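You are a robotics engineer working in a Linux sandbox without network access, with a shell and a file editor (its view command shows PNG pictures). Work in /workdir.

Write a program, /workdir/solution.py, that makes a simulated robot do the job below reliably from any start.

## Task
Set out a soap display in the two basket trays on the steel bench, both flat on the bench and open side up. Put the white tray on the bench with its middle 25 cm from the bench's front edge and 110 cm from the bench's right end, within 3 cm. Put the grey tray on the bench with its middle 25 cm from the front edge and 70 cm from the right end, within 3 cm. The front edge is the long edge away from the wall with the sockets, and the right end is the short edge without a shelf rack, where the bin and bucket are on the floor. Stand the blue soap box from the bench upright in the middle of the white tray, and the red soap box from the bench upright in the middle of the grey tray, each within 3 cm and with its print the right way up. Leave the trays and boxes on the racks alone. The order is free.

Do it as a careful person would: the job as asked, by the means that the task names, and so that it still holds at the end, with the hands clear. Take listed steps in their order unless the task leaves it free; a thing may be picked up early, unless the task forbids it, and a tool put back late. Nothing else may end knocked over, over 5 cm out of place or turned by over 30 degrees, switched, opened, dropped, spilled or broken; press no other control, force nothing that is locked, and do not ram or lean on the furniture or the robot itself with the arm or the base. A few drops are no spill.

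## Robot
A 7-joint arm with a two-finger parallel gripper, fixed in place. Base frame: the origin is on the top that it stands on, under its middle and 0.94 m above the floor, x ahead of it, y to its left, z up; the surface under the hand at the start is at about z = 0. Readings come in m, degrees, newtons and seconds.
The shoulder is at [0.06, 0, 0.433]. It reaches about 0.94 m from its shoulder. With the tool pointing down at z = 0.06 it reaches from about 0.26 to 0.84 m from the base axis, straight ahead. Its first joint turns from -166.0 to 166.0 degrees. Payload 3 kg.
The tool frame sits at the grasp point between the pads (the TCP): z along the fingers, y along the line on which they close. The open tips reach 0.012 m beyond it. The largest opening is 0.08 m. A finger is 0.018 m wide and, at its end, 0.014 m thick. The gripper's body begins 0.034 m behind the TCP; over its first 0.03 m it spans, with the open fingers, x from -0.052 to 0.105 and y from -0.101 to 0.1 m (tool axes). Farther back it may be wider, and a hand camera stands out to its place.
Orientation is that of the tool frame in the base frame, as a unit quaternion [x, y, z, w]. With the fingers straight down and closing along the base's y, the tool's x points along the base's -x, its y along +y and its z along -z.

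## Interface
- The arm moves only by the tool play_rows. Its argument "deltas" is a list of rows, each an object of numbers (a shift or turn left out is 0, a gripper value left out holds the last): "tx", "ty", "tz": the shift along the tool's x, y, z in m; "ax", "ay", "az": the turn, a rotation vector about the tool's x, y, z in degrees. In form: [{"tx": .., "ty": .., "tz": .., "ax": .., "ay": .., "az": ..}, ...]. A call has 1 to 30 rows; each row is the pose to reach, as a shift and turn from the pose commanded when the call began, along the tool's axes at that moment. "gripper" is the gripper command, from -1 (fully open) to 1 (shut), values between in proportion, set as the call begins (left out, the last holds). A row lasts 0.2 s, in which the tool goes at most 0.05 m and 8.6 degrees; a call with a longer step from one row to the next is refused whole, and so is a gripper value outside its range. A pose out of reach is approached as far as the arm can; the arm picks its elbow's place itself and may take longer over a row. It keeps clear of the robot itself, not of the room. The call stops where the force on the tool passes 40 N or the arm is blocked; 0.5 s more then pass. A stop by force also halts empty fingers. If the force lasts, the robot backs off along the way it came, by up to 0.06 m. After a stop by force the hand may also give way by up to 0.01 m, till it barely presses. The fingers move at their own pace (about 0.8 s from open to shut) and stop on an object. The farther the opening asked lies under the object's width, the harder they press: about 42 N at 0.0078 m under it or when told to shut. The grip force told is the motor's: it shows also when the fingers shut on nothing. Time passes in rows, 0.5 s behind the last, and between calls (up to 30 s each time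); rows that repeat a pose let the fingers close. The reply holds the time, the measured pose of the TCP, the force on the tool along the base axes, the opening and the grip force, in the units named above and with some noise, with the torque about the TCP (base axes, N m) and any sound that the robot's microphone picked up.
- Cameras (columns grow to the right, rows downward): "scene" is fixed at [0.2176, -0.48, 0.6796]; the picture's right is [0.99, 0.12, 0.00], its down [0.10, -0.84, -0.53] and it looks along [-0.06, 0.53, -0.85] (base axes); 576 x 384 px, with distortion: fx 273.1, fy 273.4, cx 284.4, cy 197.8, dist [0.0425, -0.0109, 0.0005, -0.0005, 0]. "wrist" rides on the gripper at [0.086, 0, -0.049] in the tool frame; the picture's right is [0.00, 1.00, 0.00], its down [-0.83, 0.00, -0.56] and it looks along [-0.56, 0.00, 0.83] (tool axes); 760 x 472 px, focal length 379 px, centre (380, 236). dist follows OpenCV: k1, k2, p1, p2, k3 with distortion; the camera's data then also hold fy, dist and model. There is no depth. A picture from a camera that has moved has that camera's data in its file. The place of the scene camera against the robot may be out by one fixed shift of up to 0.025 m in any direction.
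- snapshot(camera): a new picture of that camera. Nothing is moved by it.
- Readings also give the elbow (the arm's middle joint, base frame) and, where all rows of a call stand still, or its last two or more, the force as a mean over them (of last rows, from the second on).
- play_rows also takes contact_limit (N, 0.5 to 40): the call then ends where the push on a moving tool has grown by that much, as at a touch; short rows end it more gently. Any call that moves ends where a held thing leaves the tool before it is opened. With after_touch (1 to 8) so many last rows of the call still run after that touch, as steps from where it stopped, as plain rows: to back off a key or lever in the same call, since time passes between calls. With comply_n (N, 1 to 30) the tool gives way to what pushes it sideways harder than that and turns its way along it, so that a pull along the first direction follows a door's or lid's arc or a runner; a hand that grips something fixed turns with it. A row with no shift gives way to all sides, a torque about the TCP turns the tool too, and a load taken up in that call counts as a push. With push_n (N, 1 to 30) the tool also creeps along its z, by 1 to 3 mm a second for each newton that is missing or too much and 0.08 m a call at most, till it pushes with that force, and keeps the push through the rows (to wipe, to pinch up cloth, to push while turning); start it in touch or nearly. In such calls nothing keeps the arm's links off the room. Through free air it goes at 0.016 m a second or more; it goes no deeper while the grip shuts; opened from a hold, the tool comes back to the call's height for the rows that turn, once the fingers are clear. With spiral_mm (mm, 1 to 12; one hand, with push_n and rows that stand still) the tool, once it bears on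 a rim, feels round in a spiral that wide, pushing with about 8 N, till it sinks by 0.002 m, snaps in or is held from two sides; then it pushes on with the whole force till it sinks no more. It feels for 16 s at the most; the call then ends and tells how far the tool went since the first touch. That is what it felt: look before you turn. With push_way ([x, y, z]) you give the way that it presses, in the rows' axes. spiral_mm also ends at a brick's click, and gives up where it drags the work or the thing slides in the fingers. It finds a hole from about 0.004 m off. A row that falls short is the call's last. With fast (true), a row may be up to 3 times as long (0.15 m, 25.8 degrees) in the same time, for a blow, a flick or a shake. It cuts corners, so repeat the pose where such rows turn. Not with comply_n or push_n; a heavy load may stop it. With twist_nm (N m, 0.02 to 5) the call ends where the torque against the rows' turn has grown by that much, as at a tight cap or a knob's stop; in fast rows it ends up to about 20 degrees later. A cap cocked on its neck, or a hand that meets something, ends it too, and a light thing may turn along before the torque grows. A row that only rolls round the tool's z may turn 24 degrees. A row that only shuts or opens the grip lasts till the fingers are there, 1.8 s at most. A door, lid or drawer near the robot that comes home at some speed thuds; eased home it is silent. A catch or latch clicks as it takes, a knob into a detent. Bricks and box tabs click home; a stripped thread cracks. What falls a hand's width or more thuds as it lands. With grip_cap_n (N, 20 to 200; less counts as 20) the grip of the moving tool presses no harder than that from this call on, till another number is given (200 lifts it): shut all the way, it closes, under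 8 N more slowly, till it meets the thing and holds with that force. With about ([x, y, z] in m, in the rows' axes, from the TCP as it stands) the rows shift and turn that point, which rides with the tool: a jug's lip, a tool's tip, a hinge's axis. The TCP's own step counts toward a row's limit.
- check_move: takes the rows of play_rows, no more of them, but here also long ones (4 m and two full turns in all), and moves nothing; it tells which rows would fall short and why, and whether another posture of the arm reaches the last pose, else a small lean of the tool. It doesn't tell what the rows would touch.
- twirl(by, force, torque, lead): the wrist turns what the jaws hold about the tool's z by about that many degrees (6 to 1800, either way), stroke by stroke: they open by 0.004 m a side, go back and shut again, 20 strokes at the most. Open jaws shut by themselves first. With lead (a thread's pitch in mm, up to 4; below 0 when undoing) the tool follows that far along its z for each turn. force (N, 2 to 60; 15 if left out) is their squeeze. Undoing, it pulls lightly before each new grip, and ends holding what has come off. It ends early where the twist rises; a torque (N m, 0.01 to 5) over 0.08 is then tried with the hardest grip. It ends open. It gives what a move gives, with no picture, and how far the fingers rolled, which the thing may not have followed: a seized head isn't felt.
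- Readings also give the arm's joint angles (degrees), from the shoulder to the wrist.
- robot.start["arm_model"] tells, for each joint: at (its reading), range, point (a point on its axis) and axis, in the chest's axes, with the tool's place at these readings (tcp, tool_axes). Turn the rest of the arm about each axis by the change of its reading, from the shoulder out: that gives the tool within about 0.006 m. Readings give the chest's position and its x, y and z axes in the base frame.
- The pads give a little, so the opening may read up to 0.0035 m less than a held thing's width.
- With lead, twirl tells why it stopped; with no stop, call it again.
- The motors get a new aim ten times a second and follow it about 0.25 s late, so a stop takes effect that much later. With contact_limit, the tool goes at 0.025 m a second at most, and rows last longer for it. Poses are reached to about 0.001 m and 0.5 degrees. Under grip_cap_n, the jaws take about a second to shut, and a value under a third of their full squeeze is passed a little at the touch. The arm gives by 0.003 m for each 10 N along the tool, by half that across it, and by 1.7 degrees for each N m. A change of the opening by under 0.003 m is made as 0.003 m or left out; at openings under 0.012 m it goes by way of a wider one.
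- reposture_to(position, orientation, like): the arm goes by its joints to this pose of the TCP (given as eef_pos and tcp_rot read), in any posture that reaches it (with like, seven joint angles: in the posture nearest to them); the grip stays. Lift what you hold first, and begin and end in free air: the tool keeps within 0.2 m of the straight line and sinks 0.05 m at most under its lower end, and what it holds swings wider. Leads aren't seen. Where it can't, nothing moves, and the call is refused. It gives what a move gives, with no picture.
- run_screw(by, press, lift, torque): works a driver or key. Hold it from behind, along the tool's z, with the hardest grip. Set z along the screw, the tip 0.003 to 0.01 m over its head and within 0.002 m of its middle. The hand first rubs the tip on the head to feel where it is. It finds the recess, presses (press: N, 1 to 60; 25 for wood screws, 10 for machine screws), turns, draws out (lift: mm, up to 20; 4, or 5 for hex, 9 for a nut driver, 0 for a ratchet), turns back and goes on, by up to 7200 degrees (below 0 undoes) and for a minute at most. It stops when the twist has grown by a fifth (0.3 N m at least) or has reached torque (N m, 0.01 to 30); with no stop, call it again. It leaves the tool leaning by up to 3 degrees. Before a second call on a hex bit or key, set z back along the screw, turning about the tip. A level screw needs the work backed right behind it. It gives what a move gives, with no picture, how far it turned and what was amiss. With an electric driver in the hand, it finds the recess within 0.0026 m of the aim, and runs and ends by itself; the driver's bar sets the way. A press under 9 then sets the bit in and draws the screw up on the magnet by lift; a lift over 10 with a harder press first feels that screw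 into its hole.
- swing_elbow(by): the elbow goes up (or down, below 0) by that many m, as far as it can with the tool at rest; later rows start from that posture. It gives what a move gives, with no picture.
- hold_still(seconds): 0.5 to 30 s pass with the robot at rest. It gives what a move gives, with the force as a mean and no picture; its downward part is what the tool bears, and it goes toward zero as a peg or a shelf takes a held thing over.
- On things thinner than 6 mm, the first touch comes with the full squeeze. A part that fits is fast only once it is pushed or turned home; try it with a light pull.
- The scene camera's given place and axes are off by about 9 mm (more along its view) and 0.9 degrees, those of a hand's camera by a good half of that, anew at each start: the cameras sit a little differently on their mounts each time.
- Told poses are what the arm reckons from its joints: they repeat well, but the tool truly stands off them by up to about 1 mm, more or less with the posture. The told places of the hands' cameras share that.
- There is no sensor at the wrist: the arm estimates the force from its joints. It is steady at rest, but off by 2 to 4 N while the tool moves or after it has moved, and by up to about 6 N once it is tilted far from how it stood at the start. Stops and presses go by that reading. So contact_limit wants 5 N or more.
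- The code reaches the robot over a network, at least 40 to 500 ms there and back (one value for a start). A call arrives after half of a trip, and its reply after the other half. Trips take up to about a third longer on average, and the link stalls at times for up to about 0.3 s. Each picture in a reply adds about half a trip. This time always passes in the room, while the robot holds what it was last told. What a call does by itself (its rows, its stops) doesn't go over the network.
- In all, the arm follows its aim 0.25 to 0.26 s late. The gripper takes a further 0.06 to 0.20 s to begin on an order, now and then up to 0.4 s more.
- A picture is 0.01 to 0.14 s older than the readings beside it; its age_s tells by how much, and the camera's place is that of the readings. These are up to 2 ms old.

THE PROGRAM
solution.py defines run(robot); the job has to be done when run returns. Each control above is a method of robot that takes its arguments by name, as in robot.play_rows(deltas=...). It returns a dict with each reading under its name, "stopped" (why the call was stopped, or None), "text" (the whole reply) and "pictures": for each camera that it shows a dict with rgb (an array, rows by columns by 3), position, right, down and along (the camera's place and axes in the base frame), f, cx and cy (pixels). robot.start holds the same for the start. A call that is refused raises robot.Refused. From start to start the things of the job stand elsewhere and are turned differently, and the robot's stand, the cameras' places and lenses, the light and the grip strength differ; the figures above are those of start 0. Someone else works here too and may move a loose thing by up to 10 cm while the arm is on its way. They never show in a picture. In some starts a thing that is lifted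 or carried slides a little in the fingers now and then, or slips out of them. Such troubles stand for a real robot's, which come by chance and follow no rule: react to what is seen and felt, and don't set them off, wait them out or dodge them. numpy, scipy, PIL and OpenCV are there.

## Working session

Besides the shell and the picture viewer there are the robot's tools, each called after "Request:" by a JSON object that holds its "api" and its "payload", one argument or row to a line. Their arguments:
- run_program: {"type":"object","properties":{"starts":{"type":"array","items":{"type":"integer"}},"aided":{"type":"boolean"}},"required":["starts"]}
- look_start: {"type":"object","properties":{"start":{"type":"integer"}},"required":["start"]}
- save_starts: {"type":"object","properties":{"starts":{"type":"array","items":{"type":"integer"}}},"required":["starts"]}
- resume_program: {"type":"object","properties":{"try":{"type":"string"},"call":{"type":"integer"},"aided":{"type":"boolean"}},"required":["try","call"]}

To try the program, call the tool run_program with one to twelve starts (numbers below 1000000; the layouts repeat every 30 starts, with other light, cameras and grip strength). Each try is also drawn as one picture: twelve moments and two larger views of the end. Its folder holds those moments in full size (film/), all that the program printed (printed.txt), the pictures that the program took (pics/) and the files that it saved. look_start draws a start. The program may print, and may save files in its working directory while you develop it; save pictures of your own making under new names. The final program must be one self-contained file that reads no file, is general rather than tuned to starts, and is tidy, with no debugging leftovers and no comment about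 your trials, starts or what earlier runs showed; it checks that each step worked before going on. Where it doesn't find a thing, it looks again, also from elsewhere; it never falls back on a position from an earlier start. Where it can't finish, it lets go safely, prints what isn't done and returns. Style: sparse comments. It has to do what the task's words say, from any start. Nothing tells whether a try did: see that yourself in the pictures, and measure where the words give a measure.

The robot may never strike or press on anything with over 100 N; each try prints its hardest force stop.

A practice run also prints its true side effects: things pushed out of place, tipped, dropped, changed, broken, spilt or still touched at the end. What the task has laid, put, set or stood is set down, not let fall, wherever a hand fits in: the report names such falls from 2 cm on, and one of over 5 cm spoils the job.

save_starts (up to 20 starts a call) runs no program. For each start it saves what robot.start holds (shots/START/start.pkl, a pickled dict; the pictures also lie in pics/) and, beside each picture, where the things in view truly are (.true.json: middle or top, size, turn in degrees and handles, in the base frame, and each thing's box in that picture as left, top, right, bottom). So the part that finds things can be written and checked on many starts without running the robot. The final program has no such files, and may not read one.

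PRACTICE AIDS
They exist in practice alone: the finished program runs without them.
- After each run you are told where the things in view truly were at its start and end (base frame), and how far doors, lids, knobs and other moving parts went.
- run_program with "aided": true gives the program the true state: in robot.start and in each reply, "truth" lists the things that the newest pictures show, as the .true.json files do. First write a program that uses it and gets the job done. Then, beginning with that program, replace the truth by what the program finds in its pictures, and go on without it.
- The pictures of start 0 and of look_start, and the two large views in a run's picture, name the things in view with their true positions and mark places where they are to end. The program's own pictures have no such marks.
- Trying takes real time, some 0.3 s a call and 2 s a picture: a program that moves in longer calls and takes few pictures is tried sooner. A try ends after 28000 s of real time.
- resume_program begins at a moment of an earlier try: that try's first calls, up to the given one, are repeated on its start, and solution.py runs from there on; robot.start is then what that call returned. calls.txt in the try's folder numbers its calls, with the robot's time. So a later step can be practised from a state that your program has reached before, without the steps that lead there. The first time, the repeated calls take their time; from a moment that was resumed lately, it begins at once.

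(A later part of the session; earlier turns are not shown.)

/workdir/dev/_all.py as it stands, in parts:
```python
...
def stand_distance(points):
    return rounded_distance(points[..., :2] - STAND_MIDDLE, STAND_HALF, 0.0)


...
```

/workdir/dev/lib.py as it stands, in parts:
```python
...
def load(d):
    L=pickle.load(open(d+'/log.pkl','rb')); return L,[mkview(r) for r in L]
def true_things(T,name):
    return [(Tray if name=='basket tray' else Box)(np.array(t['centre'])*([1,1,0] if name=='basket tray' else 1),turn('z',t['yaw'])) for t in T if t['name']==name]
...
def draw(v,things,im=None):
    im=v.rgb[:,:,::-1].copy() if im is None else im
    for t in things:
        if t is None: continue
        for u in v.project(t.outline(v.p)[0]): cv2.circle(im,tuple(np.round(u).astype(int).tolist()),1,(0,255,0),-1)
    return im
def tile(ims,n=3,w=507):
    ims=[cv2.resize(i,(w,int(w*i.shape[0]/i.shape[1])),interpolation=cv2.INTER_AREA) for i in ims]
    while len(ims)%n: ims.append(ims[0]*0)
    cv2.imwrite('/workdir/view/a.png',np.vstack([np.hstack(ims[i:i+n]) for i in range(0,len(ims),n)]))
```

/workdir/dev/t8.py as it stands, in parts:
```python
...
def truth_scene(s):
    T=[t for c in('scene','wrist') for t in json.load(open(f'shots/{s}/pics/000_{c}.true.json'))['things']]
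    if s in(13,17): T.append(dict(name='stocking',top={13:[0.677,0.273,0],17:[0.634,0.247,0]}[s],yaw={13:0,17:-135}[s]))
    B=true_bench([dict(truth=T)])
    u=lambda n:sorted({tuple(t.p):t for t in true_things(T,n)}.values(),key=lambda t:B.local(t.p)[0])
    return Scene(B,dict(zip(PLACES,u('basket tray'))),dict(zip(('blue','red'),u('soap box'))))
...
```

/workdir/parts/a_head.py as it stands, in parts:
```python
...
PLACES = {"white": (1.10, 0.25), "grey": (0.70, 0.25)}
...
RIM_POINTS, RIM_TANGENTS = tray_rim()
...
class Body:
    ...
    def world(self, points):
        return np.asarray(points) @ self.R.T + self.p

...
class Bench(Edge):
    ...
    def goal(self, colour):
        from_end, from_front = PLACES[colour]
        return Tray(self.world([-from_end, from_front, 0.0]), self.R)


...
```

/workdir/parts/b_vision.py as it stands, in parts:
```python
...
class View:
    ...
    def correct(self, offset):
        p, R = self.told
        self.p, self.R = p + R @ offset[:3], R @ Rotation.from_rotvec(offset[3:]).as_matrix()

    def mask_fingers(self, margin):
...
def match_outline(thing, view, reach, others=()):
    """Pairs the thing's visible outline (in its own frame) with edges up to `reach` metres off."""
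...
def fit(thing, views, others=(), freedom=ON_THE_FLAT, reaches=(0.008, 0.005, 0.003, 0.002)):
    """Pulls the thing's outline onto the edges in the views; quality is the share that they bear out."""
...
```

```bash
cd /workdir && cat parts/f_job.py parts/z_debug.py dev/build.sh dev/lib.py dev/t8.py
```

```text
# ---------------------------------------------------------------- the job

class Job:
    def __init__(self, robot):
        self.arm = Arm(robot)
        self.bench = None
        self.scene = None
        self.set_down = set()

    def view_of(self, target, side, back, z, roll=0.0):
        """A picture from over the bench, `back` metres short of the target and `side` degrees off its bearing."""
        radius = np.clip(flat_distance(target, SHOULDER) - back, 0.34, 0.6)
        angle = azimuth(target) + side
        toward = target - at_height(SHOULDER + radius * turn("z", angle)[:, 0], 0)
        ahead = toward @ turn("z", angle + roll)[:, 0] + 0.09
        return self.arm.look_from(angle, radius, z, roll, np.clip(heading([z + 0.07, ahead]) - 26, -28, 25))

    def recalibrate(self, views, things=()):
        known = self.arm.camera_offset
        self.arm.camera_offset = calibrate(views, things, np.zeros(6) if known is None else known)
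        for view in views:
            view.mask_fingers(10)

    def survey_front(self):
        sweeps = (((40, 0.36, 0.58, 0, -14), (20, 0.42, 0.50, 55, -18), (0, 0.45, 0.60, 0, -10),
                   (-20, 0.42, 0.50, -55, -18), (-40, 0.36, 0.58, 0, -14)),
                  ((-45, 0.45, 0.55, -25, -5), (-10, 0.55, 0.50, 40, -10), (10, 0.55, 0.50, -40, -10),
                   (45, 0.45, 0.55, 25, -5)))
        views = []
        for sweep in sweeps:
            order = 1 if azimuth(self.arm.pose[0]) * sweep[0][0] > 0 else -1
            views += [self.arm.look_from(*pose) for pose in sweep[::order]]
            self.recalibrate(views)
            if front := find_front(views):
                return front, views
        raise Trouble("the bench's front edge was not found")

    def survey_end(self, front, views):
        """Looks for the right end close by and far off; first where the front edge suggests that it is."""
        right = front.yaw
        near = ((right + 108, 0.40, 0.55, -70, -12), (right + 98, 0.36, 0.50, -15, -25), (right + 115, 0.42, 0.60, -95, -5))
        far = ((right + 15, 0.62, 0.55, 0, 15), (right + 4, 0.60, 0.48, 15, 20), (right + 22, 0.58, 0.62, -20, 10))
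        groups = [[(wrap(angle), *rest) for angle, *rest in group if abs(wrap(angle)) < 125] for group in (near, far)]
        ahead = front.span[1] - front.local(SHOULDER)[0] > 0.5
        for group in groups[::-1] if ahead else groups:
            for count, pose in enumerate(group, 1):
                views.append(self.arm.look_from(*pose))
                if count >= 2 and (bench := find_right_end(front, views)):
                    return bench
        raise Trouble("the bench's right end was not found")

    def survey(self):
        self.arm.rise(0.35)
        front, views = self.survey_front()
        self.bench = self.survey_end(front, views)
        middle = self.work_area()
        for roll in (75, -75):
            views.append(self.view_of(middle.p, 0, 0.05, 0.52, roll))
        views += self.overviews(0)
        self.recalibrate(views)
        self.bench = fit(self.bench, views)
        self.look_round(views[-4:])
        self.recalibrate(views, [self.bench, *self.scene.trays.values(), *self.scene.boxes.values()])
        front = fit(Edge(self.bench.p, self.bench.R, span=self.bench.span), views)
        self.bench = find_right_end(front, views) or fit(self.bench, views)
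        self.look_round(views[-4:])

    def work_area(self):
        return Body(np.mean([self.bench.goal(c).p for c in PLACES], axis=0) + self.bench.R @ [0, 0.05, 0], self.bench.R)

    def overviews(self, variant):
        """One picture over each tray's place; each variant looks from elsewhere, so that glare falls elsewhere."""
        side, back, z, roll = ((0, 0.14, 0.52, 0), (14, 0.05, 0.56, -35), (-14, 0.22, 0.46, 35))[variant]
        places = [self.bench.goal(c).p + self.bench.R @ [0, 0.03, 0] for c in PLACES]
        places.sort(key=lambda p: flat_distance(p, self.arm.pose[0]))
        return [self.view_of(p, side, back, z, roll) for p in places]

    def look_round(self, views=None):
        """Finds both trays and both boxes afresh, looking again from elsewhere if one is missing."""
        area = self.work_area()
        views = views or self.overviews(0)
        for variant in (1, 2, None):
            boxes = {c: find_box(views, c, area, (0.55, 0.32)) for c in BOX_OF.values()}
            boxes = {c: b for c, b in boxes.items() if b and b.quality > 0.55}
            trays = find_trays(views, area, (0.45, 0.25), boxes.values())[:2]
            if len(trays) == 2 and len(boxes) == 2:
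                trays.sort(key=lambda t: -tray_brightness(t, views))
                self.scene = Scene(self.bench, dict(zip(("white", "grey"), trays)), boxes)
                return
            if variant:
                views = views[-2:] + self.overviews(variant)
        self.scene = None
        missing = [f"the {c} box" for c in BOX_OF.values() if c not in boxes] + ["a tray"] * (len(trays) < 2)
        raise Trouble("could not find " + " and ".join(missing))

    def box_done(self, colour, slack=0.014):
        box = self.scene.boxes[BOX_OF[colour]]
        return colour in self.set_down and flat_distance(box.p, self.scene.trays[colour].p) < slack

    def tray_done(self, scene, colour, slack=0.012):
        tray, goal = scene.trays[colour], self.bench.goal(colour)
        return flat_distance(tray.p, goal.p) < slack and abs(wrap(tray.yaw - goal.yaw, 180)) < 400 * slack

    def next_step(self):
        waiting = [c for c in PLACES if not self.box_done(c)]
        waiting.sort(key=lambda c: flat_distance(self.scene.trays[c].p, SHOULDER))
        for colour in waiting:
            if step := with_preparation(self.scene, lambda s: plan_load(s, colour), 1.0):
                return step
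        return with_preparation(self.scene, lambda s: plan_finish(s, [c for c in PLACES if not self.tray_done(s, c)]), np.inf)

    def close_in(self, step):
        """Hovers over the grip and re-aims until the thing is seen right there. None if it has gone elsewhere."""
        things, name = (self.scene.trays, step.colour) if step.kind == "slide" else (self.scene.boxes, BOX_OF[step.colour])
        for _ in range(4):
            p, R = step.grip
            if not self.arm.travel(at_height(p, max(things[name].p[2] + 0.068, 0.106)), R, gripper=gripper_value(step.opening)):
                return None
            seen = fit(things[name], [self.arm.look()], self.scene.boxes.values() if step.kind == "slide" else ())
            shift = np.linalg.norm(seen.world(things[name].local(p)) - p)
            if seen.quality < 0.55 or shift > 0.015:
                return None
            turned = abs(wrap(seen.yaw - things[name].yaw))
            things[name] = seen
            step = plan_slide(self.scene, name, step.target) if step.kind == "slide" else plan_load(self.scene, step.colour)
            if step is None or (shift < 0.004 and turned < 3 and np.linalg.norm(step.grip[0] - p) < 0.005
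                                and angle_between(step.grip[1], R) < 4):
                return step
        return None

    def take(self, step, top):
        """Feels its way down past `top` to the grip and shuts the fingers. False if they met something."""
        p, R = step.grip
        stages = [self.arm.pose] + [(at_height(p, z), R) for z in (top + 0.018, top + 0.008, p[2])]
        path = [pose for a, b, pace in zip(stages, stages[1:], (0.005, 0.002, 0.005)) for pose in straight(a, b, pace)]
        self.arm.follow(path, contact_limit=8)
        if self.arm.pose[0][2] > p[2] + 0.006:
            return False
        self.arm.grip(0.0)
        return True

    def let_go(self, opening):
        self.arm.grip(opening)
        p = self.arm.pose[0]
        self.arm.line(at_height(p, max(p[2] + 0.03, 0.125)), step=0.015)

    def has_box(self):
        return abs(self.arm.gap - 2 * BOX_HALF[1]) < 0.006

    def load(self, step):
        box = self.scene.boxes[BOX_OF[step.colour]]
        self.set_down.discard(step.colour)
        if self.take(step, box.top) and self.has_box() and self.carry(step, box) and self.lower(step):
            self.set_down.add(step.colour)
        self.let_go(step.opening)

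    def carry(self, step, box):
        """Lifts the box, keeping it well over the bench, and brings it over its place."""
        p, R = self.arm.pose
        others = [b for b in self.scene.boxes.values() if b is not box]
        edges = box.world(EDGE_POINTS) + 0.012 * UP
        inward = 0.0
        while (self.bench.local(box.p)[1] + inward < 0.1
               and clearance(edges + self.bench.R[:, 1] * (inward + 0.005), self.scene.trays.values(), others) > 0.01):
            inward += 0.005
        lifted = p + 0.012 * UP
        inside = lifted + self.bench.R[:, 1] * inward
        hang = p[2] - (2 * box.p[2] - box.top)
        z = hang + (0.025 if self.scene.holds(step.colour, box) and not any(self.scene.holds(step.colour, b) for b in others)
                    else HANDLE_Z + 0.02)
        stops = [(p, R), (lifted, R), (inside, R), (at_height(inside, z), R), (at_height(step.release[0], z), step.release[1])]
        path = [pose for a, b in zip(stops, stops[1:]) for pose in straight(a, b, 0.02)]
        return self.arm.follow(path) and self.has_box() and flat_distance(self.arm.pose[0], step.release[0]) < 0.015

    def lower(self, step):
        p, R = step.release
        self.arm.look()
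        if not (self.arm.line(p + 0.025 * UP, R, 0.015) and self.has_box()):
            return False
        self.arm.line(p - 0.012 * UP, R, 0.003, contact_limit=6)
        return self.has_box()

    def slide(self, step):
        tray = self.scene.trays[step.colour]
        if self.take(step, step.grip[0][2] + 0.011) and 0.001 < self.arm.gap < 0.016:
            p, R = self.arm.pose
            held = tray.local(at_height(step.grip[0], p[2])), tray.R.T @ R
            n = 2 + int(max(flat_distance(tray.p, step.target.p) / 0.008, abs(wrap(step.target.yaw - tray.yaw)) / 1.5))
            path = [between(tray, step.target, t) for t in np.arange(1, n + 1) / n]
            self.arm.follow([(t.world(held[0]), t.R @ held[1]) for t in path], contact_limit=20)
        self.let_go(step.opening)

    def work(self):
        self.survey()
        for _ in range(24):
            if all(self.box_done(c) and self.tray_done(self.scene, c) for c in PLACES):
                return
            step = self.next_step()
            if step is None:
                raise Trouble("no safe move is left")
            if step := self.close_in(step):
                {"load": self.load, "slide": self.slide}[step.kind](step)
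            self.look_round()

    def report(self):
        if self.scene is None:
            return ["the display could not be checked"]
        return ([f"the {c} tray is not in its place" for c in PLACES if not self.tray_done(self.scene, c, 0.026)]
                + [f"the {BOX_OF[c]} box has not been stood in the middle of the {c} tray"
                   for c in PLACES if not self.box_done(c, 0.026)])


def run(robot):
    job = Job(robot)
    try:
        job.work()
    except (Trouble, robot.Refused) as reason:
        print("Stopped:", reason)
    left = job.report()
    print("Not done: " + "; ".join(left) if left else "Done: both trays are in place, each with its box upright in the middle.")


# ---- development logging
import pickle, time, traceback
_run = run


class Spy:
    def __init__(self, robot):
        self.robot, self.start, self.Refused = robot, robot.start, robot.Refused
        self.log, self.out, self.last, self.seen = [], open("out.txt", "w"), robot.start, {}
        self.calls = 0

    def pr(self, *a):
        print(*a, file=self.out, flush=True)

    def changes(self, r):
        ch = []
        for t in r.get("truth") or []:
            if t["name"] in ("soap box", "basket tray"):
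                k = (t["name"][:4], tuple(t["centre"]), t["yaw"], t["tilt"])
                if k not in self.seen:
                    ch.append(k)
                    self.seen[k] = 1
        return ch or ""

    def play_rows(self, **k):
        r = self.last = self.robot.play_rows(**k)
        self.calls += 1
        ch = self.changes(r)
        if len(k["deltas"]) > 1 or ch:
            self.pr(f"  #{self.calls}", r["clock"], len(k["deltas"]), {a: b for a, b in k.items() if a != "deltas"} or "",
                    r["eef_pos"], r["ft_force"], r["finger_gap"], r.get("heard") or "", (r["stopped"] or "")[:70], ch)
        return r

    def snapshot(self, **k):
        r = self.robot.snapshot(**k)
        self.calls += 1
        tag = "/".join(f.name for f in traceback.extract_stack()[-6:-1] if f.name not in ("wrapped", "look", "run", "work"))
        self.log.append(dict(tag=tag, pic=r["pictures"][k["camera"]], truth=r.get("truth"), call=self.calls,
                             offset=self.job.arm.camera_offset,
                             reading={a: b for a, b in self.last.items() if a not in ("truth", "pictures", "text")}))
        self.pr(f"  #{self.calls} pic {len(self.log) - 1}", self.changes(r))
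        return r


def run(robot):
    spy = Spy(robot)

    def brief(o):
        if isinstance(o, Step):
            return f"{o.kind}:{o.colour} cost {o.cost:.1f} grip {np.round(o.grip[0], 3)} tilt {np.degrees(np.arccos(min(1, -o.grip[1][2, 2]))):.0f} to {np.round(o.target.p, 3)}"
        if isinstance(o, Body):
            return f"{np.round(o.p, 3)} {o.yaw:.1f} up{np.round(o.R[:, 2], 1) if o.R[2, 2] < 0.99 else ''} q{o.quality:.2f}"
        return str(o)[:100] if isinstance(o, (bool, np.bool_, type(None), str)) else ""

    def trace(name):
        f = getattr(Job, name)

        def wrapped(self, *a, **k):
            spy.job = self
            t = time.process_time()
            r = f(self, *a, **k)
            spy.pr(name, brief(r), f"cpu {time.process_time() - t:.1f}")
            if name == "look_round":
                spy.pr("   scene", "; ".join(f"{c} {brief(b)}" for c, b in {**self.scene.trays, **self.scene.boxes}.items()))
            if name == "survey":
                spy.pr("   bench", brief(self.bench), [np.round(self.bench.goal(c).p, 4) for c in PLACES], np.round(self.arm.camera_offset, 4))
            return r
        setattr(Job, name, wrapped)

    for name in ("work", "survey", "look_round", "next_step", "close_in", "take", "carry", "lower"):
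        trace(name)
    try:
        _run(spy)
    finally:
        for r in spy.log:
            r["pic"] = {**r["pic"], "rgb": cv2.imencode(".png", r["pic"]["rgb"])[1]}
        pickle.dump(spy.log, open("log.pkl", "wb"))
#!/bin/bash
cd /workdir
if [ "$1" = final ]; then cat parts/[a-y]_*.py > solution.py; else cat parts/*.py > solution.py; fi
python3 -c "import ast;ast.parse(open('solution.py').read())"; wc -l solution.py
import pickle,glob,sys,time,os
src=''.join(open(f).read() for f in sorted(glob.glob('/workdir/parts/[a-y]_*.py')))
exec(compile(src,'/workdir/dev/_all.py','exec')); open('/workdir/dev/_all.py','w').write(src)
np.set_printoptions(precision=3,suppress=True,linewidth=200)
def mkview(r):
    g=r['reading']
    if r['pic']['rgb'].ndim<3: r['pic']['rgb']=cv2.imdecode(r['pic']['rgb'],cv2.IMREAD_COLOR)
    return View(r['pic'],np.array(g['eef_pos']),Rotation.from_quat(g['tcp_rot']).as_matrix(),g['finger_gap'])
def load(d):
    L=pickle.load(open(d+'/log.pkl','rb')); return L,[mkview(r) for r in L]
def true_things(T,name):
    return [(Tray if name=='basket tray' else Box)(np.array(t['centre'])*([1,1,0] if name=='basket tray' else 1),turn('z',t['yaw'])) for t in T if t['name']==name]
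def true_bench(L):
    b=[t for r in L for t in r['truth'] if t['name'].startswith('stocking')][0]
    R=turn('z',b['yaw']); return Bench(np.array(b['top'])+R@[0.85,-0.45,0],R)
def err(t,TT):
    q=min(TT,key=lambda q:flat_distance(q.p,t.p)); return q.local(t.p)[:2]*1000,wrap(t.yaw-q.yaw,180)
def draw(v,things,im=None):
    im=v.rgb[:,:,::-1].copy() if im is None else im
    for t in things:
        if t is None: continue
        for u in v.project(t.outline(v.p)[0]): cv2.circle(im,tuple(np.round(u).astype(int).tolist()),1,(0,255,0),-1)
    return im
def tile(ims,n=3,w=507):
    ims=[cv2.resize(i,(w,int(w*i.shape[0]/i.shape[1])),interpolation=cv2.INTER_AREA) for i in ims]
    while len(ims)%n: ims.append(ims[0]*0)
    cv2.imwrite('/workdir/view/a.png',np.vstack([np.hstack(ims[i:i+n]) for i in range(0,len(ims),n)]))
exec(open('dev/lib.py').read())
import json
def truth_scene(s):
    T=[t for c in('scene','wrist') for t in json.load(open(f'shots/{s}/pics/000_{c}.true.json'))['things']]
    if s in(13,17): T.append(dict(name='stocking',top={13:[0.677,0.273,0],17:[0.634,0.247,0]}[s],yaw={13:0,17:-135}[s]))
    B=true_bench([dict(truth=T)])
    u=lambda n:sorted({tuple(t.p):t for t in true_things(T,n)}.values(),key=lambda t:B.local(t.p)[0])
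    return Scene(B,dict(zip(PLACES,u('basket tray'))),dict(zip(('blue','red'),u('soap box'))))
def simulate(sc):
    J=Job(type('R',(),{'start':{}})); J.scene=sc; J.bench=sc.bench; out=[]
    for _ in range(10):
        if all(J.box_done(c) and J.tray_done(J.scene,c) for c in PLACES): return True,out
        st=J.next_step()
        if st is None: return False,out
        if st.kind=='slide':
            d=sc.bench.R.T@(st.target.p-J.scene.trays[st.colour].p); g=sc.bench.R.T@(st.grip[0]-J.scene.trays[st.colour].p)
            out.append(f'S{st.colour[0]}({d[0]*100:.0f},{d[1]*100:.0f})@({g[0]*100:.0f},{g[1]*100:.0f})'); J.scene=J.scene.with_tray(st.colour,st.target)
        else:
            out.append(f'{st.kind[0].upper()}{st.colour[0]}{np.degrees(np.arccos(min(1,-st.grip[1][2,2]))):.0f}'+('n' if st.opening<0.08 else '')); J.scene.boxes[BOX_OF[st.colour]]=st.target
            if st.kind=='load': J.set_down.add(st.colour)
    return False,out
if __name__=='__main__':
  for s in range(30):
    t0=time.time(); ok,out=simulate(truth_scene(s)); print(s,ok,' '.join(out),round(time.time()-t0,1))
```

Request:
{"api": "run_program", "payload": {
  "starts": [0,1,2],
  "aided": true
}}

```text
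start 0: the program ran to its end; ended at 459 s after 259 calls; force stops 0; side effects: none; picture: runs/008_start0/film.png
truly, at the start (base frame, m): basket tray middle [0.37, 0.176, 0.038], turned 10.0 degrees; stocking bench top top [0.677, 0.223, 0.0], turned 0.0 degrees; basket tray middle [0.897, 0.073, 0.038], turned -10.0 degrees; soap box middle [0.516, -0.06, 0.038], turned 0.0 degrees; tray top [0.37, 0.176, 0.003], turned 10.0 degrees; soap box middle [0.707, -0.154, 0.038], turned 0.0 degrees; grey tray top [0.897, 0.073, 0.003], turned -10.0 degrees
truly, at the end (base frame, m): basket tray middle [0.37, 0.176, 0.038], turned 10.0 degrees; stocking bench top top [0.677, 0.223, 0.0], turned 0.0 degrees; basket tray middle [0.897, 0.073, 0.038], turned -10.0 degrees; soap box middle [0.371, 0.174, 0.041], turned 10.0 degrees; tray top [0.37, 0.176, 0.003], turned 10.0 degrees; soap box middle [0.707, -0.154, 0.038], turned 0.0 degrees; grey tray top [0.897, 0.073, 0.003], turned -10.0 degrees
truly, parts that move: top drawer unit drawer slides from 0 (shut) to 465 (open) mm: 0 at the start, 0 to 0 on the way, 0 at the end; price checker switch turns from 8 (shut) to -8 (open) degrees: 8 at the start, 8 to 8 on the way, 8 at the end; second drawer unit drawer slides from 0 (shut) to 465 (open) mm: 0 at the start, 0 to 0 on the way, 0 at the end
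Not done: the white tray is not in its place; the grey tray is not in its place; the red box has not been stood in the middle of the grey tray

start 1: the program ran to its end; ended at 496 s after 259 calls; force stops 0; side effects: none; picture: runs/008_start1/film.png
truly, at the start (base frame, m): basket tray middle [0.78, 0.468, 0.038], turned -125.0 degrees; stocking bench top top [0.669, 0.212, 0.0], turned -135.0 degrees; basket tray middle [0.479, 0.103, 0.038], turned -145.0 degrees; soap box middle [0.517, 0.648, 0.038], turned -135.0 degrees; tray top [0.78, 0.468, 0.003], turned -125.0 degrees; soap box middle [0.355, 0.393, 0.038], turned -135.0 degrees; grey tray top [0.479, 0.103, 0.003], turned -145.0 degrees; print key middle [0.702, -0.108, 0.081], slid to -0.0 (shut 0.0, open 0.003); printer switch middle [0.656, -0.154, 0.08], turned to 8.0 degrees (shut 8.0, open -8.0); price checker switch middle [0.829, 0.059, 0.06], turned to 8.0 degrees (shut 8.0, open -8.0); label printer middle [0.702, -0.15, 0.038], turned -135.0 degrees; printer lid middle [0.752, -0.2, 0.082], turned to -0.0 degrees (shut 0.0, open 100.0)
truly, at the end (base frame, m): basket tray middle [0.78, 0.468, 0.038], turned -125.0 degrees; stocking bench top top [0.669, 0.212, 0.0], turned -135.0 degrees; basket tray middle [0.479, 0.103, 0.038], turned -145.0 degrees; soap box middle [0.517, 0.648, 0.038], turned -135.0 degrees; tray top [0.78, 0.468, 0.003], turned -125.0 degrees; soap box middle [0.48, 0.102, 0.041], turned -145.0 degrees; grey tray top [0.479, 0.103, 0.003], turned -145.0 degrees
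truly, parts that move: print key slides from 0 (shut) to 3 (open) mm: -0 at the start, -0 to -0 on the way, -0 at the end; printer switch turns from 8 (shut) to -8 (open) degrees: 8 at the start, 8 to 8 on the way, 8 at the end; price checker switch turns from 8 (shut) to -8 (open) degrees: 8 at the start, 8 to 8 on the way, 8 at the end; printer lid turns from 0 (shut) to 100 (open) degrees: -0 at the start, -0 to -0 on the way, -0 at the end; top drawer unit drawer slides from 0 (shut) to 465 (open) mm: 0 at the start, 0 to 0 on the way, 0 at the end
Not done: the white tray is not in its place; the grey tray is not in its place; the blue box has not been stood in the middle of the white tray

start 2: the program ran to its end; ended at 487 s after 268 calls; force stops 0; side effects: none; picture: runs/008_start2/film.png
truly, at the start (base frame, m): basket tray middle [0.366, 0.257, 0.038], turned 10.0 degrees; stocking bench top top [0.627, 0.273, 0.0], turned 0.0 degrees; basket tray middle [0.821, 0.18, 0.038], turned -10.0 degrees; soap box middle [0.477, -0.019, 0.038], turned 0.0 degrees; tray top [0.366, 0.257, 0.003], turned 10.0 degrees; soap box middle [0.658, -0.136, 0.038], turned 0.0 degrees; grey tray top [0.821, 0.18, 0.003], turned -10.0 degrees
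truly, at the end (base frame, m): basket tray middle [0.366, 0.257, 0.038], turned 10.0 degrees; stocking bench top top [0.627, 0.273, 0.0], turned 0.0 degrees; basket tray middle [0.821, 0.18, 0.038], turned -10.0 degrees; soap box middle [0.368, 0.256, 0.041], turned 10.0 degrees; tray top [0.366, 0.257, 0.003], turned 10.0 degrees; soap box middle [0.821, 0.183, 0.041], turned -10.0 degrees; grey tray top [0.821, 0.18, 0.003], turned -10.0 degrees
truly, parts that move: top drawer unit drawer slides from 0 (shut) to 465 (open) mm: 0 at the start, 0 to 0 on the way, 0 at the end; price checker switch turns from 8 (shut) to -8 (open) degrees: 8 at the start, 8 to 8 on the way, 8 at the end
Not done: the white tray is not in its place; the grey tray is not in its place
```

```bash
cd /workdir && cut -c1-220 runs/008_start0/out.txt | sed -n 1,95p
```

```text
  #1 1.4 4  [0.5597, -0.0013, 0.3494] [0.7, 0.0, -0.6] 0.08   [('bask', (0.37, 0.176, 0.038), 10.0, 0), ('bask', (0.897, 0.073, 0.038), -10.0, 0), ('soap', (0.516, -0.06, 0.038), 0.0, 0), ('soap', (0.707, -0.154, 0.038),
  #2 4.5 13 {'gripper': -1} [0.3352, -0.2311, 0.5804] [0.4, 0.9, 0.0] 0.08   
  #4 pic 0 
  #5 7.6 8 {'gripper': -1} [0.4549, -0.1433, 0.5001] [0.6, -0.3, 0.2] 0.08   
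  #7 pic 1 
  #8 11.9 14 {'gripper': -1} [0.5098, -0.0004, 0.5995] [0.1, 0.6, 0.9] 0.08   
  #10 pic 2 
  #11 16.1 14 {'gripper': -1} [0.4548, 0.1435, 0.4997] [0.6, -1.3, 0.2] 0.08   
  #13 pic 3 
  #14 19.2 8 {'gripper': -1} [0.3353, 0.2311, 0.5802] [1.0, -0.9, 0.1] 0.08   
  #16 pic 4 
  #17 24.3 12 {'gripper': -1} [0.6593, 0.1609, 0.5513] [-0.6, -0.2, 0.2] 0.08   
  #19 pic 5 
  #20 27.2 7 {'gripper': -1} [0.6584, 0.0417, 0.4801] [1.0, 1.2, -0.6] 0.08   
  #22 pic 6 
  #23 31.4 13 {'gripper': -1} [0.5716, 0.0648, 0.5197] [1.9, 1.1, -0.2] 0.08   
  #25 pic 7 
  #26 37.7 24 {'gripper': -1} [0.5711, 0.0653, 0.52] [0.9, 0.6, 0.5] 0.08   
  #28 pic 8 
  #29 42.0 14 {'gripper': -1} [0.3964, 0.0484, 0.5199] [1.3, 0.8, 1.0] 0.08   
  #31 pic 9 
  #32 45.2 9 {'gripper': -1} [0.6589, 0.0407, 0.5198] [-0.1, -0.4, 0.3] 0.08   
  #34 pic 10 
look_round None cpu 3.2
   scene white [0.372 0.174 0.   ] 9.9 up q0.97; grey [0.896 0.072 0.   ] 170.0 up q0.88; blue [ 0.517 -0.061  0.039] 0.0 up q0.88; red [ 0.707 -0.155  0.039] -0.1 up q0.88
look_round None cpu 3.2
   scene white [0.372 0.174 0.   ] 9.9 up q0.95; grey [0.896 0.073 0.   ] 170.0 up q0.93; blue [ 0.517 -0.061  0.039] 0.0 up q0.87; red [ 0.707 -0.155  0.039] -0.1 up q0.87
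survey None cpu 13.5
   bench [ 1.525 -0.23   0.   ] -0.0 up q0.98 [array([0.4251, 0.0203, 0.    ]), array([0.8251, 0.0201, 0.    ])] [-0.001   0.0063  0.0013 -0.0012 -0.0142 -0.0042]
next_step load:white cost 0.0 grip [ 0.517 -0.061  0.048] tilt 0 to [0.372 0.174 0.04 ] cpu 0.0
  #35 61.2 14 {'gripper': -1.0} [0.5158, -0.061, 0.1074] [0.4, 0.5, 1.1] 0.08   
  #37 pic 11 
close_in load:white cost 0.0 grip [ 0.516 -0.061  0.048] tilt 0 to [0.372 0.174 0.04 ] cpu 0.0
  #38 66.1 17 {'contact_limit': 8} [0.5167, -0.0606, 0.0482] [0.1, 0.8, 1.3] 0.08   
  #39 68.1 5 {'gripper': 1.0} [0.5168, -0.0606, 0.0483] [1.2, 0.7, 0.5] 0.0586   
take True cpu 0.0
  #40 73.1 22  [0.372, 0.1747, 0.1429] [1.6, -1.5, -2.6] 0.0586   [('soap', (0.371, 0.175, 0.132), 10.0, 0)]
carry True cpu 0.0
  #42 pic 12 
  #43 75.7 6  [0.3723, 0.174, 0.0749] [1.1, 0.4, -1.7] 0.0586   [('soap', (0.371, 0.174, 0.064), 10.0, 0)]
  #44 78.3 14 {'contact_limit': 6} [0.3721, 0.1742, 0.0513] [0.6, -0.2, -2.1] 0.0586  stopped in row 10: the force on the tool changed by as much as was ask [('soap', (0.371, 0.174, 0.041), 10.0, 0)]
lower True cpu 0.0
  #45 80.1 5 {'gripper': -1.0} [0.3721, 0.1742, 0.0513] [0.9, -0.2, 0.8] 0.0798   
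  #46 81.9 6  [0.3714, 0.1738, 0.1249] [1.3, 0.3, -1.3] 0.0798   
  #47 85.1 13 {'gripper': -1} [0.3969, 0.0457, 0.5203] [1.2, 0.2, 0.6] 0.0798   
  #49 pic 13 
  #50 88.3 9 {'gripper': -1} [0.6579, 0.0382, 0.5189] [-1.1, 0.4, 0.1] 0.0798   
  #52 pic 14 
look_round None cpu 2.7
   scene white [0.372 0.175 0.   ] 10.0 up q1.00; grey [0.896 0.074 0.   ] 170.1 up q0.93; blue [0.372 0.174 0.039] 9.6 up q0.87; red [ 0.707 -0.155  0.039] -0.1 up q0.88
next_step slide:grey cost 1.4 grip [ 0.823 -0.056  0.054] tilt 0 to [0.806 0.074 0.   ] cpu 0.2
  #53 96.1 15 {'gripper': 0.0} [0.8237, -0.0552, 0.106] [1.3, 0.2, 0.1] 0.0397   
  #55 pic 15 
close_in None cpu 0.0
  #56 100.4 14 {'gripper': -1} [0.6582, 0.0398, 0.5199] [0.4, 1.0, 0.2] 0.0798   
  #58 pic 16 
  #59 103.7 9 {'gripper': -1} [0.3973, 0.0458, 0.5196] [0.4, 0.7, 0.9] 0.0798   
  #61 pic 17 
look_round None cpu 2.7
   scene white [0.372 0.175 0.   ] 10.0 up q1.00; grey [0.896 0.074 0.   ] 170.1 up q0.94; blue [0.372 0.174 0.039] 9.7 up q0.88; red [ 0.707 -0.155  0.039] -0.0 up q0.89
next_step slide:grey cost 1.4 grip [ 0.823 -0.056  0.054] tilt 0 to [0.806 0.074 0.   ] cpu 0.2
  #62 112.0 18 {'gripper': 0.0} [0.8226, -0.0561, 0.1064] [1.5, 0.3, -0.1] 0.0397   
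  #64 pic 18 
close_in None cpu 0.0
  #65 116.2 14 {'gripper': -1} [0.6606, 0.04, 0.5209] [0.9, -1.0, 0.0] 0.0798   
  #67 pic 19 
  #68 119.7 10 {'gripper': -1} [0.3967, 0.0459, 0.5196] [0.6, 0.1, 0.7] 0.0798   
  #70 pic 20 
look_round None cpu 2.8
   scene white [0.372 0.175 0.   ] 10.0 up q1.00; grey [0.897 0.074 0.   ] 170.1 up q0.95; blue [0.372 0.173 0.039] 9.8 up q0.88; red [ 0.707 -0.155  0.039] -0.1 up q0.87
next_step slide:grey cost 1.4 grip [ 0.823 -0.056  0.054] tilt 0 to [0.807 0.074 0.   ] cpu 0.2
  #71 128.1 18 {'gripper': 0.0} [0.8228, -0.056, 0.1057] [0.0, -0.6, 0.2] 0.0397   
  #73 pic 21 
close_in None cpu 0.0
  #74 132.4 14 {'gripper': -1} [0.6605, 0.0411, 0.5199] [0.8, 0.3, 0.4] 0.0798   
  #76 pic 22 
  #77 135.8 10 {'gripper': -1} [0.3966, 0.0466, 0.5203] [0.8, -0.7, 1.0] 0.0798   
  #79 pic 23 
look_round None cpu 2.8
   scene white [0.372 0.175 0.   ] 10.0 up q1.00; grey [0.896 0.074 0.   ] 170.2 up q0.95; blue [0.372 0.174 0.039] 9.7 up q0.87; red [ 0.707 -0.155  0.039] -0.0 up q0.87
next_step slide:grey cost 1.4 grip [ 0.823 -0.056  0.054] tilt 0 to [0.806 0.074 0.   ] cpu 0.2
  #80 144.5 19 {'gripper': 0.0} [0.8215, -0.0569, 0.1052] [0.5, 0.6, 0.3] 0.0397   
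  #82 pic 24 
close_in None cpu 0.0
  #83 148.8 14 {'gripper': -1} [0.6584, 0.0392, 0.5196] [0.1, -0.5, 0.2] 0.0798   
  #85 pic 25 
  #86 152.0 9 {'gripper': -1} [0.3972, 0.0465, 0.52] [0.8, 0.9, 0.1] 0.0798   
  #88 pic 26 
look_round None cpu 2.8
   scene white [0.372 0.175 0.   ] 10.0 up q1.00; grey [0.896 0.074 0.   ] 170.1 up q0.93; blue [0.372 0.173 0.039] 9.8 up q0.87; red [ 0.707 -0.155  0.039] -0.1 up q0.88
next_step slide:grey cost 1.4 grip [ 0.823 -0.056  0.054] tilt 0 to [0.806 0.074 0.   ] cpu 0.2
  #89 160.5 18 {'gripper': 0.0} [0.8233, -0.0549, 0.1075] [0.9, 0.7, 1.4] 0.0397   
  #91 pic 27 
close_in None cpu 0.0
  #92 164.8 14 {'gripper': -1} [0.657, 0.0405, 0.5183] [0.1, 0.4, 0.6] 0.0798   
```

```bash
cd /workdir && cat > /tmp/a.py <<'E'
exec(open('dev/lib.py').read())
ims=[]
for d,ks in (('runs/008_start0',(11,12,15)),('runs/008_start1',None),('runs/008_start2',None)):
    L,V=load(d)
    if ks is None:
        ks=[i for i,r in enumerate(L) if 'close_in' in r['tag']]; ks=[ks[0],ks[1],ks[-1]]
    for k in ks:
        v=V[k]; v.correct(L[k]['offset']); v.mask_fingers(8)
        T=true_things(L[k]['truth'],'basket tray')+true_things(L[k]['truth'],'soap box')
        ims.append(draw(v,T)); print(d,k,L[k]['tag'],[ (round(fit(t,[v]).quality,2), (m[5] if (m:=match_outline(t,v,0.002)) else None)) for t in T])
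tile(ims)
E
python3 /tmp/a.py
```

```text
runs/008_start0 11 close_in [(0.06, np.float64(0.056338028169014086)), (0.0, None), (1.0, np.float64(1.0)), (0.45, np.float64(0.2907801418439716))]
runs/008_start0 12 load/lower [(0.22, np.float64(0.33098591549295775)), (0.0, None), (0.77, np.float64(0.5)), (0.26, np.float64(0.1702127659574468))]
runs/008_start0 15 close_in [(0.0, None), (0.22, np.float64(0.176056338028169)), (0.0, None), (0.35, np.float64(0.22033898305084745))]
runs/008_start1 11 close_in [(0.0, None), (0.0, None), (0.15, np.float64(0.1347517730496454)), (1.0, np.float64(1.0))]
runs/008_start1 15 close_in [(0.27, np.float64(0.16901408450704225)), (0.0, None), (0.41, np.float64(0.3191489361702128)), (0.0, None)]
runs/008_start1 81 close_in [(0.27, np.float64(0.1619718309859155)), (0.0, None), (0.4, np.float64(0.3049645390070922)), (0.0, None)]
runs/008_start2 11 close_in [(0.09, np.float64(0.056338028169014086)), (0.0, None), (1.0, np.float64(1.0)), (0.33, np.float64(0.2127659574468085))]
runs/008_start2 15 close_in [(0.0, None), (0.11, np.float64(0.056338028169014086)), (0.0, None), (1.0, np.float64(1.0))]
runs/008_start2 82 close_in [(0.28, np.float64(0.16901408450704225)), (0.0, None), (0.84, np.float64(0.5531914893617021)), (0.0, None)]
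```

View /workdir/view/a.png

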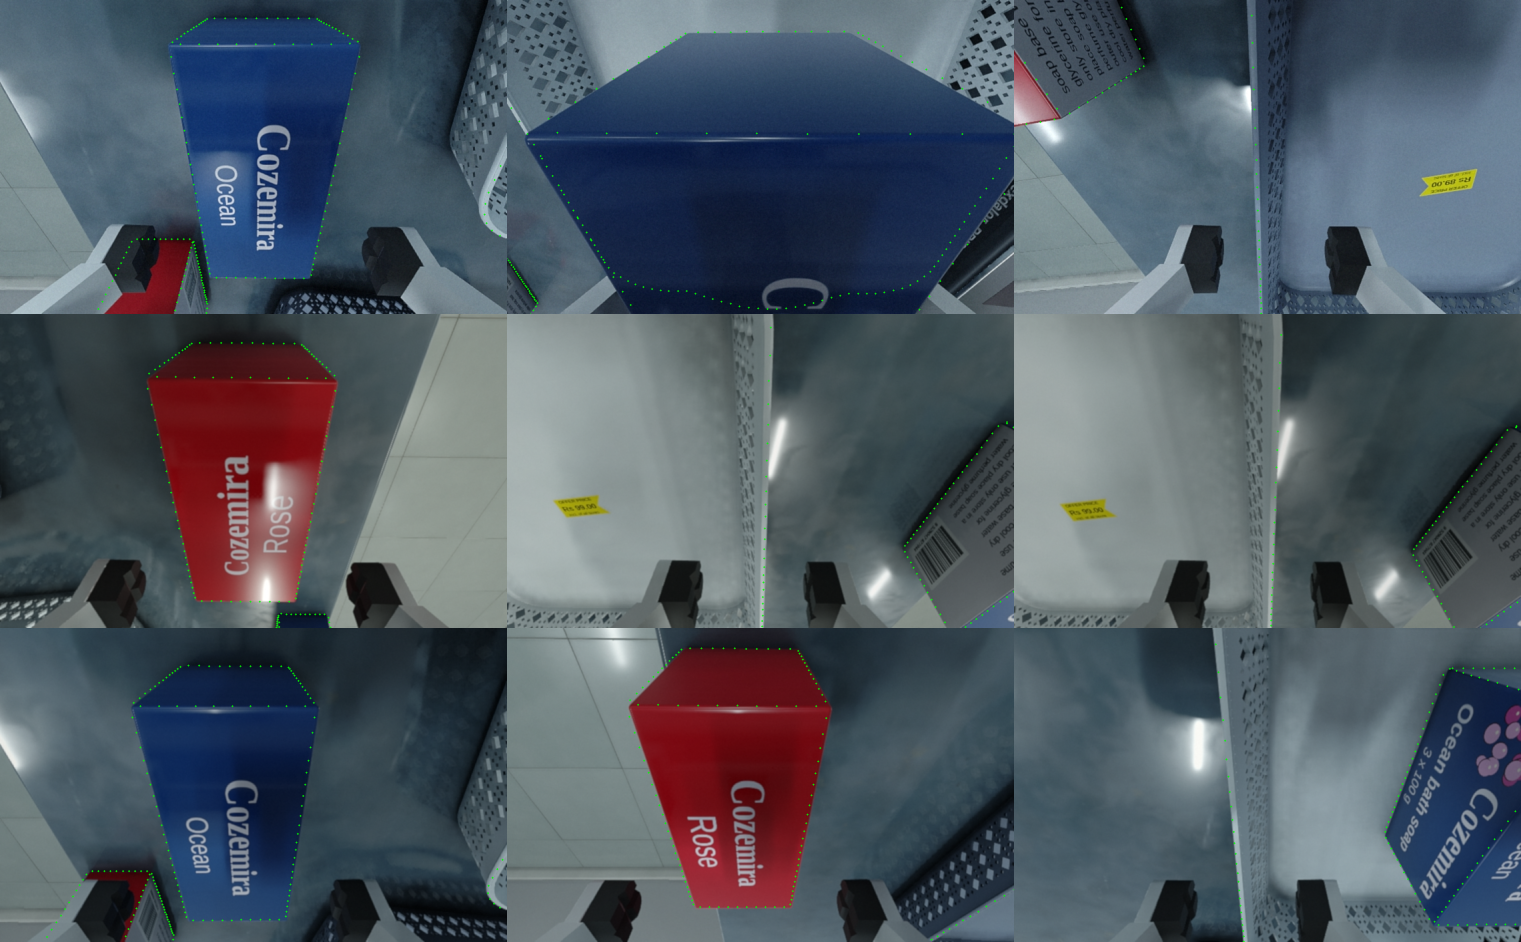

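```bash
cd /workdir && grep -n "soap\|look_round\|close_in" runs/008_start2/out.txt | cut -c1-200 | head -24; cat > /tmp/a.py <<'E'
exec(open('dev/t8.py').read().split("if __name__")[0])
for s in range(30):
    sc=truth_scene(s)
    g=[sc.bench.goal(c) for c in PLACES]
    print(s,round(sc.bench.yaw),[ (np.round(t.p[:2],3), round(stand_distance(t.world(RIM_POINTS)).min(),3)) for t in g],[round(stand_distance(t.world(RIM_POINTS)).min(),3) for t in sc.trays.values()])
E
python3 /tmp/a.py
```

```text
1:  #1 1.6 5  [0.5555, 0.0656, 0.3502] [1.8, 1.8, -0.4] 0.0799   [('bask', (0.366, 0.257, 0.038), 10.0, 0), ('bask', (0.821, 0.18, 0.038), -10.0, 0), ('soap', (0.477, -0.019, 0.038), 0.0, 0), ('soap',
24:look_round None cpu 3.2
26:look_round None cpu 3.1
33:close_in load:white cost 0.0 grip [ 0.477 -0.018  0.048] tilt 0 to [0.368 0.256 0.04 ] cpu 0.0
37:  #40 78.8 23  [0.3677, 0.2569, 0.1434] [0.7, 1.8, -3.9] 0.059   [('soap', (0.368, 0.257, 0.132), 10.0, 0)]
40:  #43 81.8 6  [0.369, 0.2568, 0.0747] [0.7, 1.7, -2.6] 0.059   [('soap', (0.369, 0.257, 0.064), 10.0, 0)]
41:  #44 84.5 14 {'contact_limit': 6} [0.3687, 0.2562, 0.0518] [0.7, 0.5, -1.1] 0.059  stopped in row 10: the force on the tool changed by as much as was ask [('soap', (0.369, 0.256, 0.041), 10.0, 0)]
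43:  #45 86.6 5 {'gripper': -1.0} [0.3687, 0.2562, 0.0518] [0.7, 0.0, -0.6] 0.0799   [('soap', (0.368, 0.256, 0.041), 10.0, 0)]
49:look_round None cpu 2.8
54:close_in load:grey cost 0.8 grip [ 0.658 -0.135  0.052] tilt 6 to [0.82  0.184 0.04 ] cpu 0.0
56:  #57 110.0 5 {'gripper': 1.0} [0.6582, -0.1348, 0.0521] [0.2, 0.6, 3.6] 0.059   [('soap', (0.658, -0.135, 0.038), 0.0, 0)]
58:  #58 115.9 26  [0.8193, 0.1847, 0.1468] [0.7, 0.1, -2.1] 0.059   [('soap', (0.819, 0.184, 0.132), -10.0, 1)]
61:  #61 118.8 6  [0.8199, 0.1842, 0.0783] [0.8, 1.5, -4.2] 0.059   [('soap', (0.82, 0.184, 0.064), -10.0, 1)]
62:  #62 121.6 14 {'contact_limit': 6} [0.8214, 0.1842, 0.0557] [-0.1, -1.0, -1.2] 0.059  stopped in row 10: the force on the tool changed by as much as was ask [('soap', (0.821, 0.184, 0.041), -10.0,
64:  #63 123.6 5 {'gripper': -1.0} [0.8201, 0.1837, 0.0556] [0.3, 2.8, 0.4] 0.0799   [('soap', (0.821, 0.183, 0.041), -10.0, 0)]
70:look_round None cpu 2.8
75:close_in None cpu 0.0
80:look_round None cpu 2.8
85:close_in None cpu 0.0
90:look_round None cpu 2.8
95:close_in None cpu 0.0
100:look_round None cpu 2.8
105:close_in None cpu 0.0
110:look_round None cpu 3.0
0 0 [(array([0.427, 0.023]), np.float64(0.096)), (array([0.827, 0.023]), np.float64(0.496))] [np.float64(0.044), np.float64(0.555)]
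1 -135 [(array([0.704, 0.53 ]), np.float64(0.497)), (array([0.422, 0.247]), np.float64(0.097))] [np.float64(0.507), np.float64(0.119)]
2 0 [(array([0.377, 0.073]), np.float64(0.046)), (array([0.777, 0.073]), np.float64(0.446))] [np.float64(0.058), np.float64(0.479)]
3 0 [(array([0.377, 0.073]), np.float64(0.046)), (array([0.777, 0.073]), np.float64(0.446))] [np.float64(0.039), np.float64(0.508)]
4 0 [(array([0.377, 0.073]), np.float64(0.046)), (array([0.777, 0.073]), np.float64(0.446))] [np.float64(0.034), np.float64(0.517)]
5 0 [(array([0.377, 0.073]), np.float64(0.046)), (array([0.777, 0.073]), np.float64(0.446))] [np.float64(0.045), np.float64(0.518)]
6 -135 [(array([0.669, 0.565]), np.float64(0.494)), (array([0.387, 0.282]), np.float64(0.095))] [np.float64(0.474), np.float64(0.061)]
7 180 [(array([ 0.873, -0.123]), np.float64(0.542)), (array([ 0.473, -0.123]), np.float64(0.142))] [np.float64(0.535), np.float64(0.088)]
8 0 [(array([0.427, 0.123]), np.float64(0.096)), (array([0.827, 0.123]), np.float64(0.496))] [np.float64(0.078), np.float64(0.557)]
9 0 [(array([0.427, 0.023]), np.float64(0.096)), (array([0.827, 0.023]), np.float64(0.496))] [np.float64(0.058), np.float64(0.564)]
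10 -45 [(array([ 0.389, -0.215]), np.float64(0.051)), (array([ 0.672, -0.497]), np.float64(0.45))] [np.float64(0.011), np.float64(0.489)]
11 0 [(array([0.427, 0.123]), np.float64(0.096)), (array([0.827, 0.123]), np.float64(0.496))] [np.float64(0.038), np.float64(0.53)]
12 -135 [(array([0.704, 0.53 ]), np.float64(0.497)), (array([0.422, 0.247]), np.float64(0.097))] [np.float64(0.511), np.float64(0.084)]
13 0 [(array([0.427, 0.073]), np.float64(0.096)), (array([0.827, 0.073]), np.float64(0.496))] [np.float64(0.102), np.float64(0.557)]
14 0 [(array([0.427, 0.023]), np.float64(0.096)), (array([0.827, 0.023]), np.float64(0.496))] [np.float64(0.011), np.float64(0.537)]
15 0 [(array([0.427, 0.023]), np.float64(0.096)), (array([0.827, 0.023]), np.float64(0.496))] [np.float64(0.036), np.float64(0.55)]
16 0 [(array([0.377, 0.073]), np.float64(0.046)), (array([0.777, 0.073]), np.float64(0.446))] [np.float64(0.06), np.float64(0.515)]
17 -135 [(array([0.669, 0.565]), np.float64(0.494)), (array([0.387, 0.282]), np.float64(0.095))] [np.float64(0.496), np.float64(0.092)]
18 -45 [(array([ 0.389, -0.215]), np.float64(0.051)), (array([ 0.672, -0.497]), np.float64(0.45))] [np.float64(0.03), np.float64(0.482)]
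19 0 [(array([ 0.377, -0.027]), np.float64(0.046)), (array([ 0.777, -0.027]), np.float64(0.446))] [np.float64(0.025), np.float64(0.515)]
20 0 [(array([0.327, 0.123]), np.float64(-0.004)), (array([0.727, 0.123]), np.float64(0.396))] [np.float64(0.042), np.float64(0.468)]
21 0 [(array([0.377, 0.073]), np.float64(0.046)), (array([0.777, 0.073]), np.float64(0.446))] [np.float64(0.037), np.float64(0.519)]
22 0 [(array([0.427, 0.123]), np.float64(0.096)), (array([0.827, 0.123]), np.float64(0.496))] [np.float64(0.052), np.float64(0.507)]
23 0 [(array([0.427, 0.123]), np.float64(0.096)), (array([0.827, 0.123]), np.float64(0.496))] [np.float64(0.071), np.float64(0.517)]
24 135 [(array([ 0.53 , -0.704]), np.float64(0.498)), (array([ 0.247, -0.422]), np.float64(0.101))] [np.float64(0.457), np.float64(0.127)]
25 0 [(array([0.427, 0.123]), np.float64(0.096)), (array([0.827, 0.123]), np.float64(0.496))] [np.float64(0.009), np.float64(0.519)]
26 0 [(array([0.427, 0.023]), np.float64(0.096)), (array([0.827, 0.023]), np.float64(0.496))] [np.float64(0.024), np.float64(0.55)]
27 0 [(array([0.427, 0.123]), np.float64(0.096)), (array([0.827, 0.123]), np.float64(0.496))] [np.float64(0.038), np.float64(0.536)]
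28 0 [(array([0.377, 0.073]), np.float64(0.046)), (array([0.777, 0.073]), np.float64(0.446))] [np.float64(0.063), np.float64(0.516)]
29 0 [(array([0.377, 0.073]), np.float64(0.046)), (array([0.777, 0.073]), np.float64(0.446))] [np.float64(0.062), np.float64(0.489)]
```

Request:
{"api": "look_start", "payload": {
  "start": 20
}}

```text
clock: 0.0
eef_pos: [0.412, -0.2144, 0.2344]
tcp_rot: [0.001, 1.0, 0.0, 0.0]
ft_force: [0.0, 0.0, 0.0]
torque: [0.0, 0.0, 0.0]
finger_gap: 0.08
gripper_force: 0.0
joint angles: [-30.9, -0.4, -0.5, 154.2, -0.1, 26.3, -31.3]
elbow: [0.129, -0.0421, 0.7499]
chest position: [-0.0001, -0.0, 0.433]
chest axes: [[1.0, 0.0, 0.0], [0.0, 1.0, 0.0], [0.0, 0.0, 1.0]]
pictures: runs/009_start20/pics/000_scene.png, runs/009_start20/pics/000_wrist.png
```

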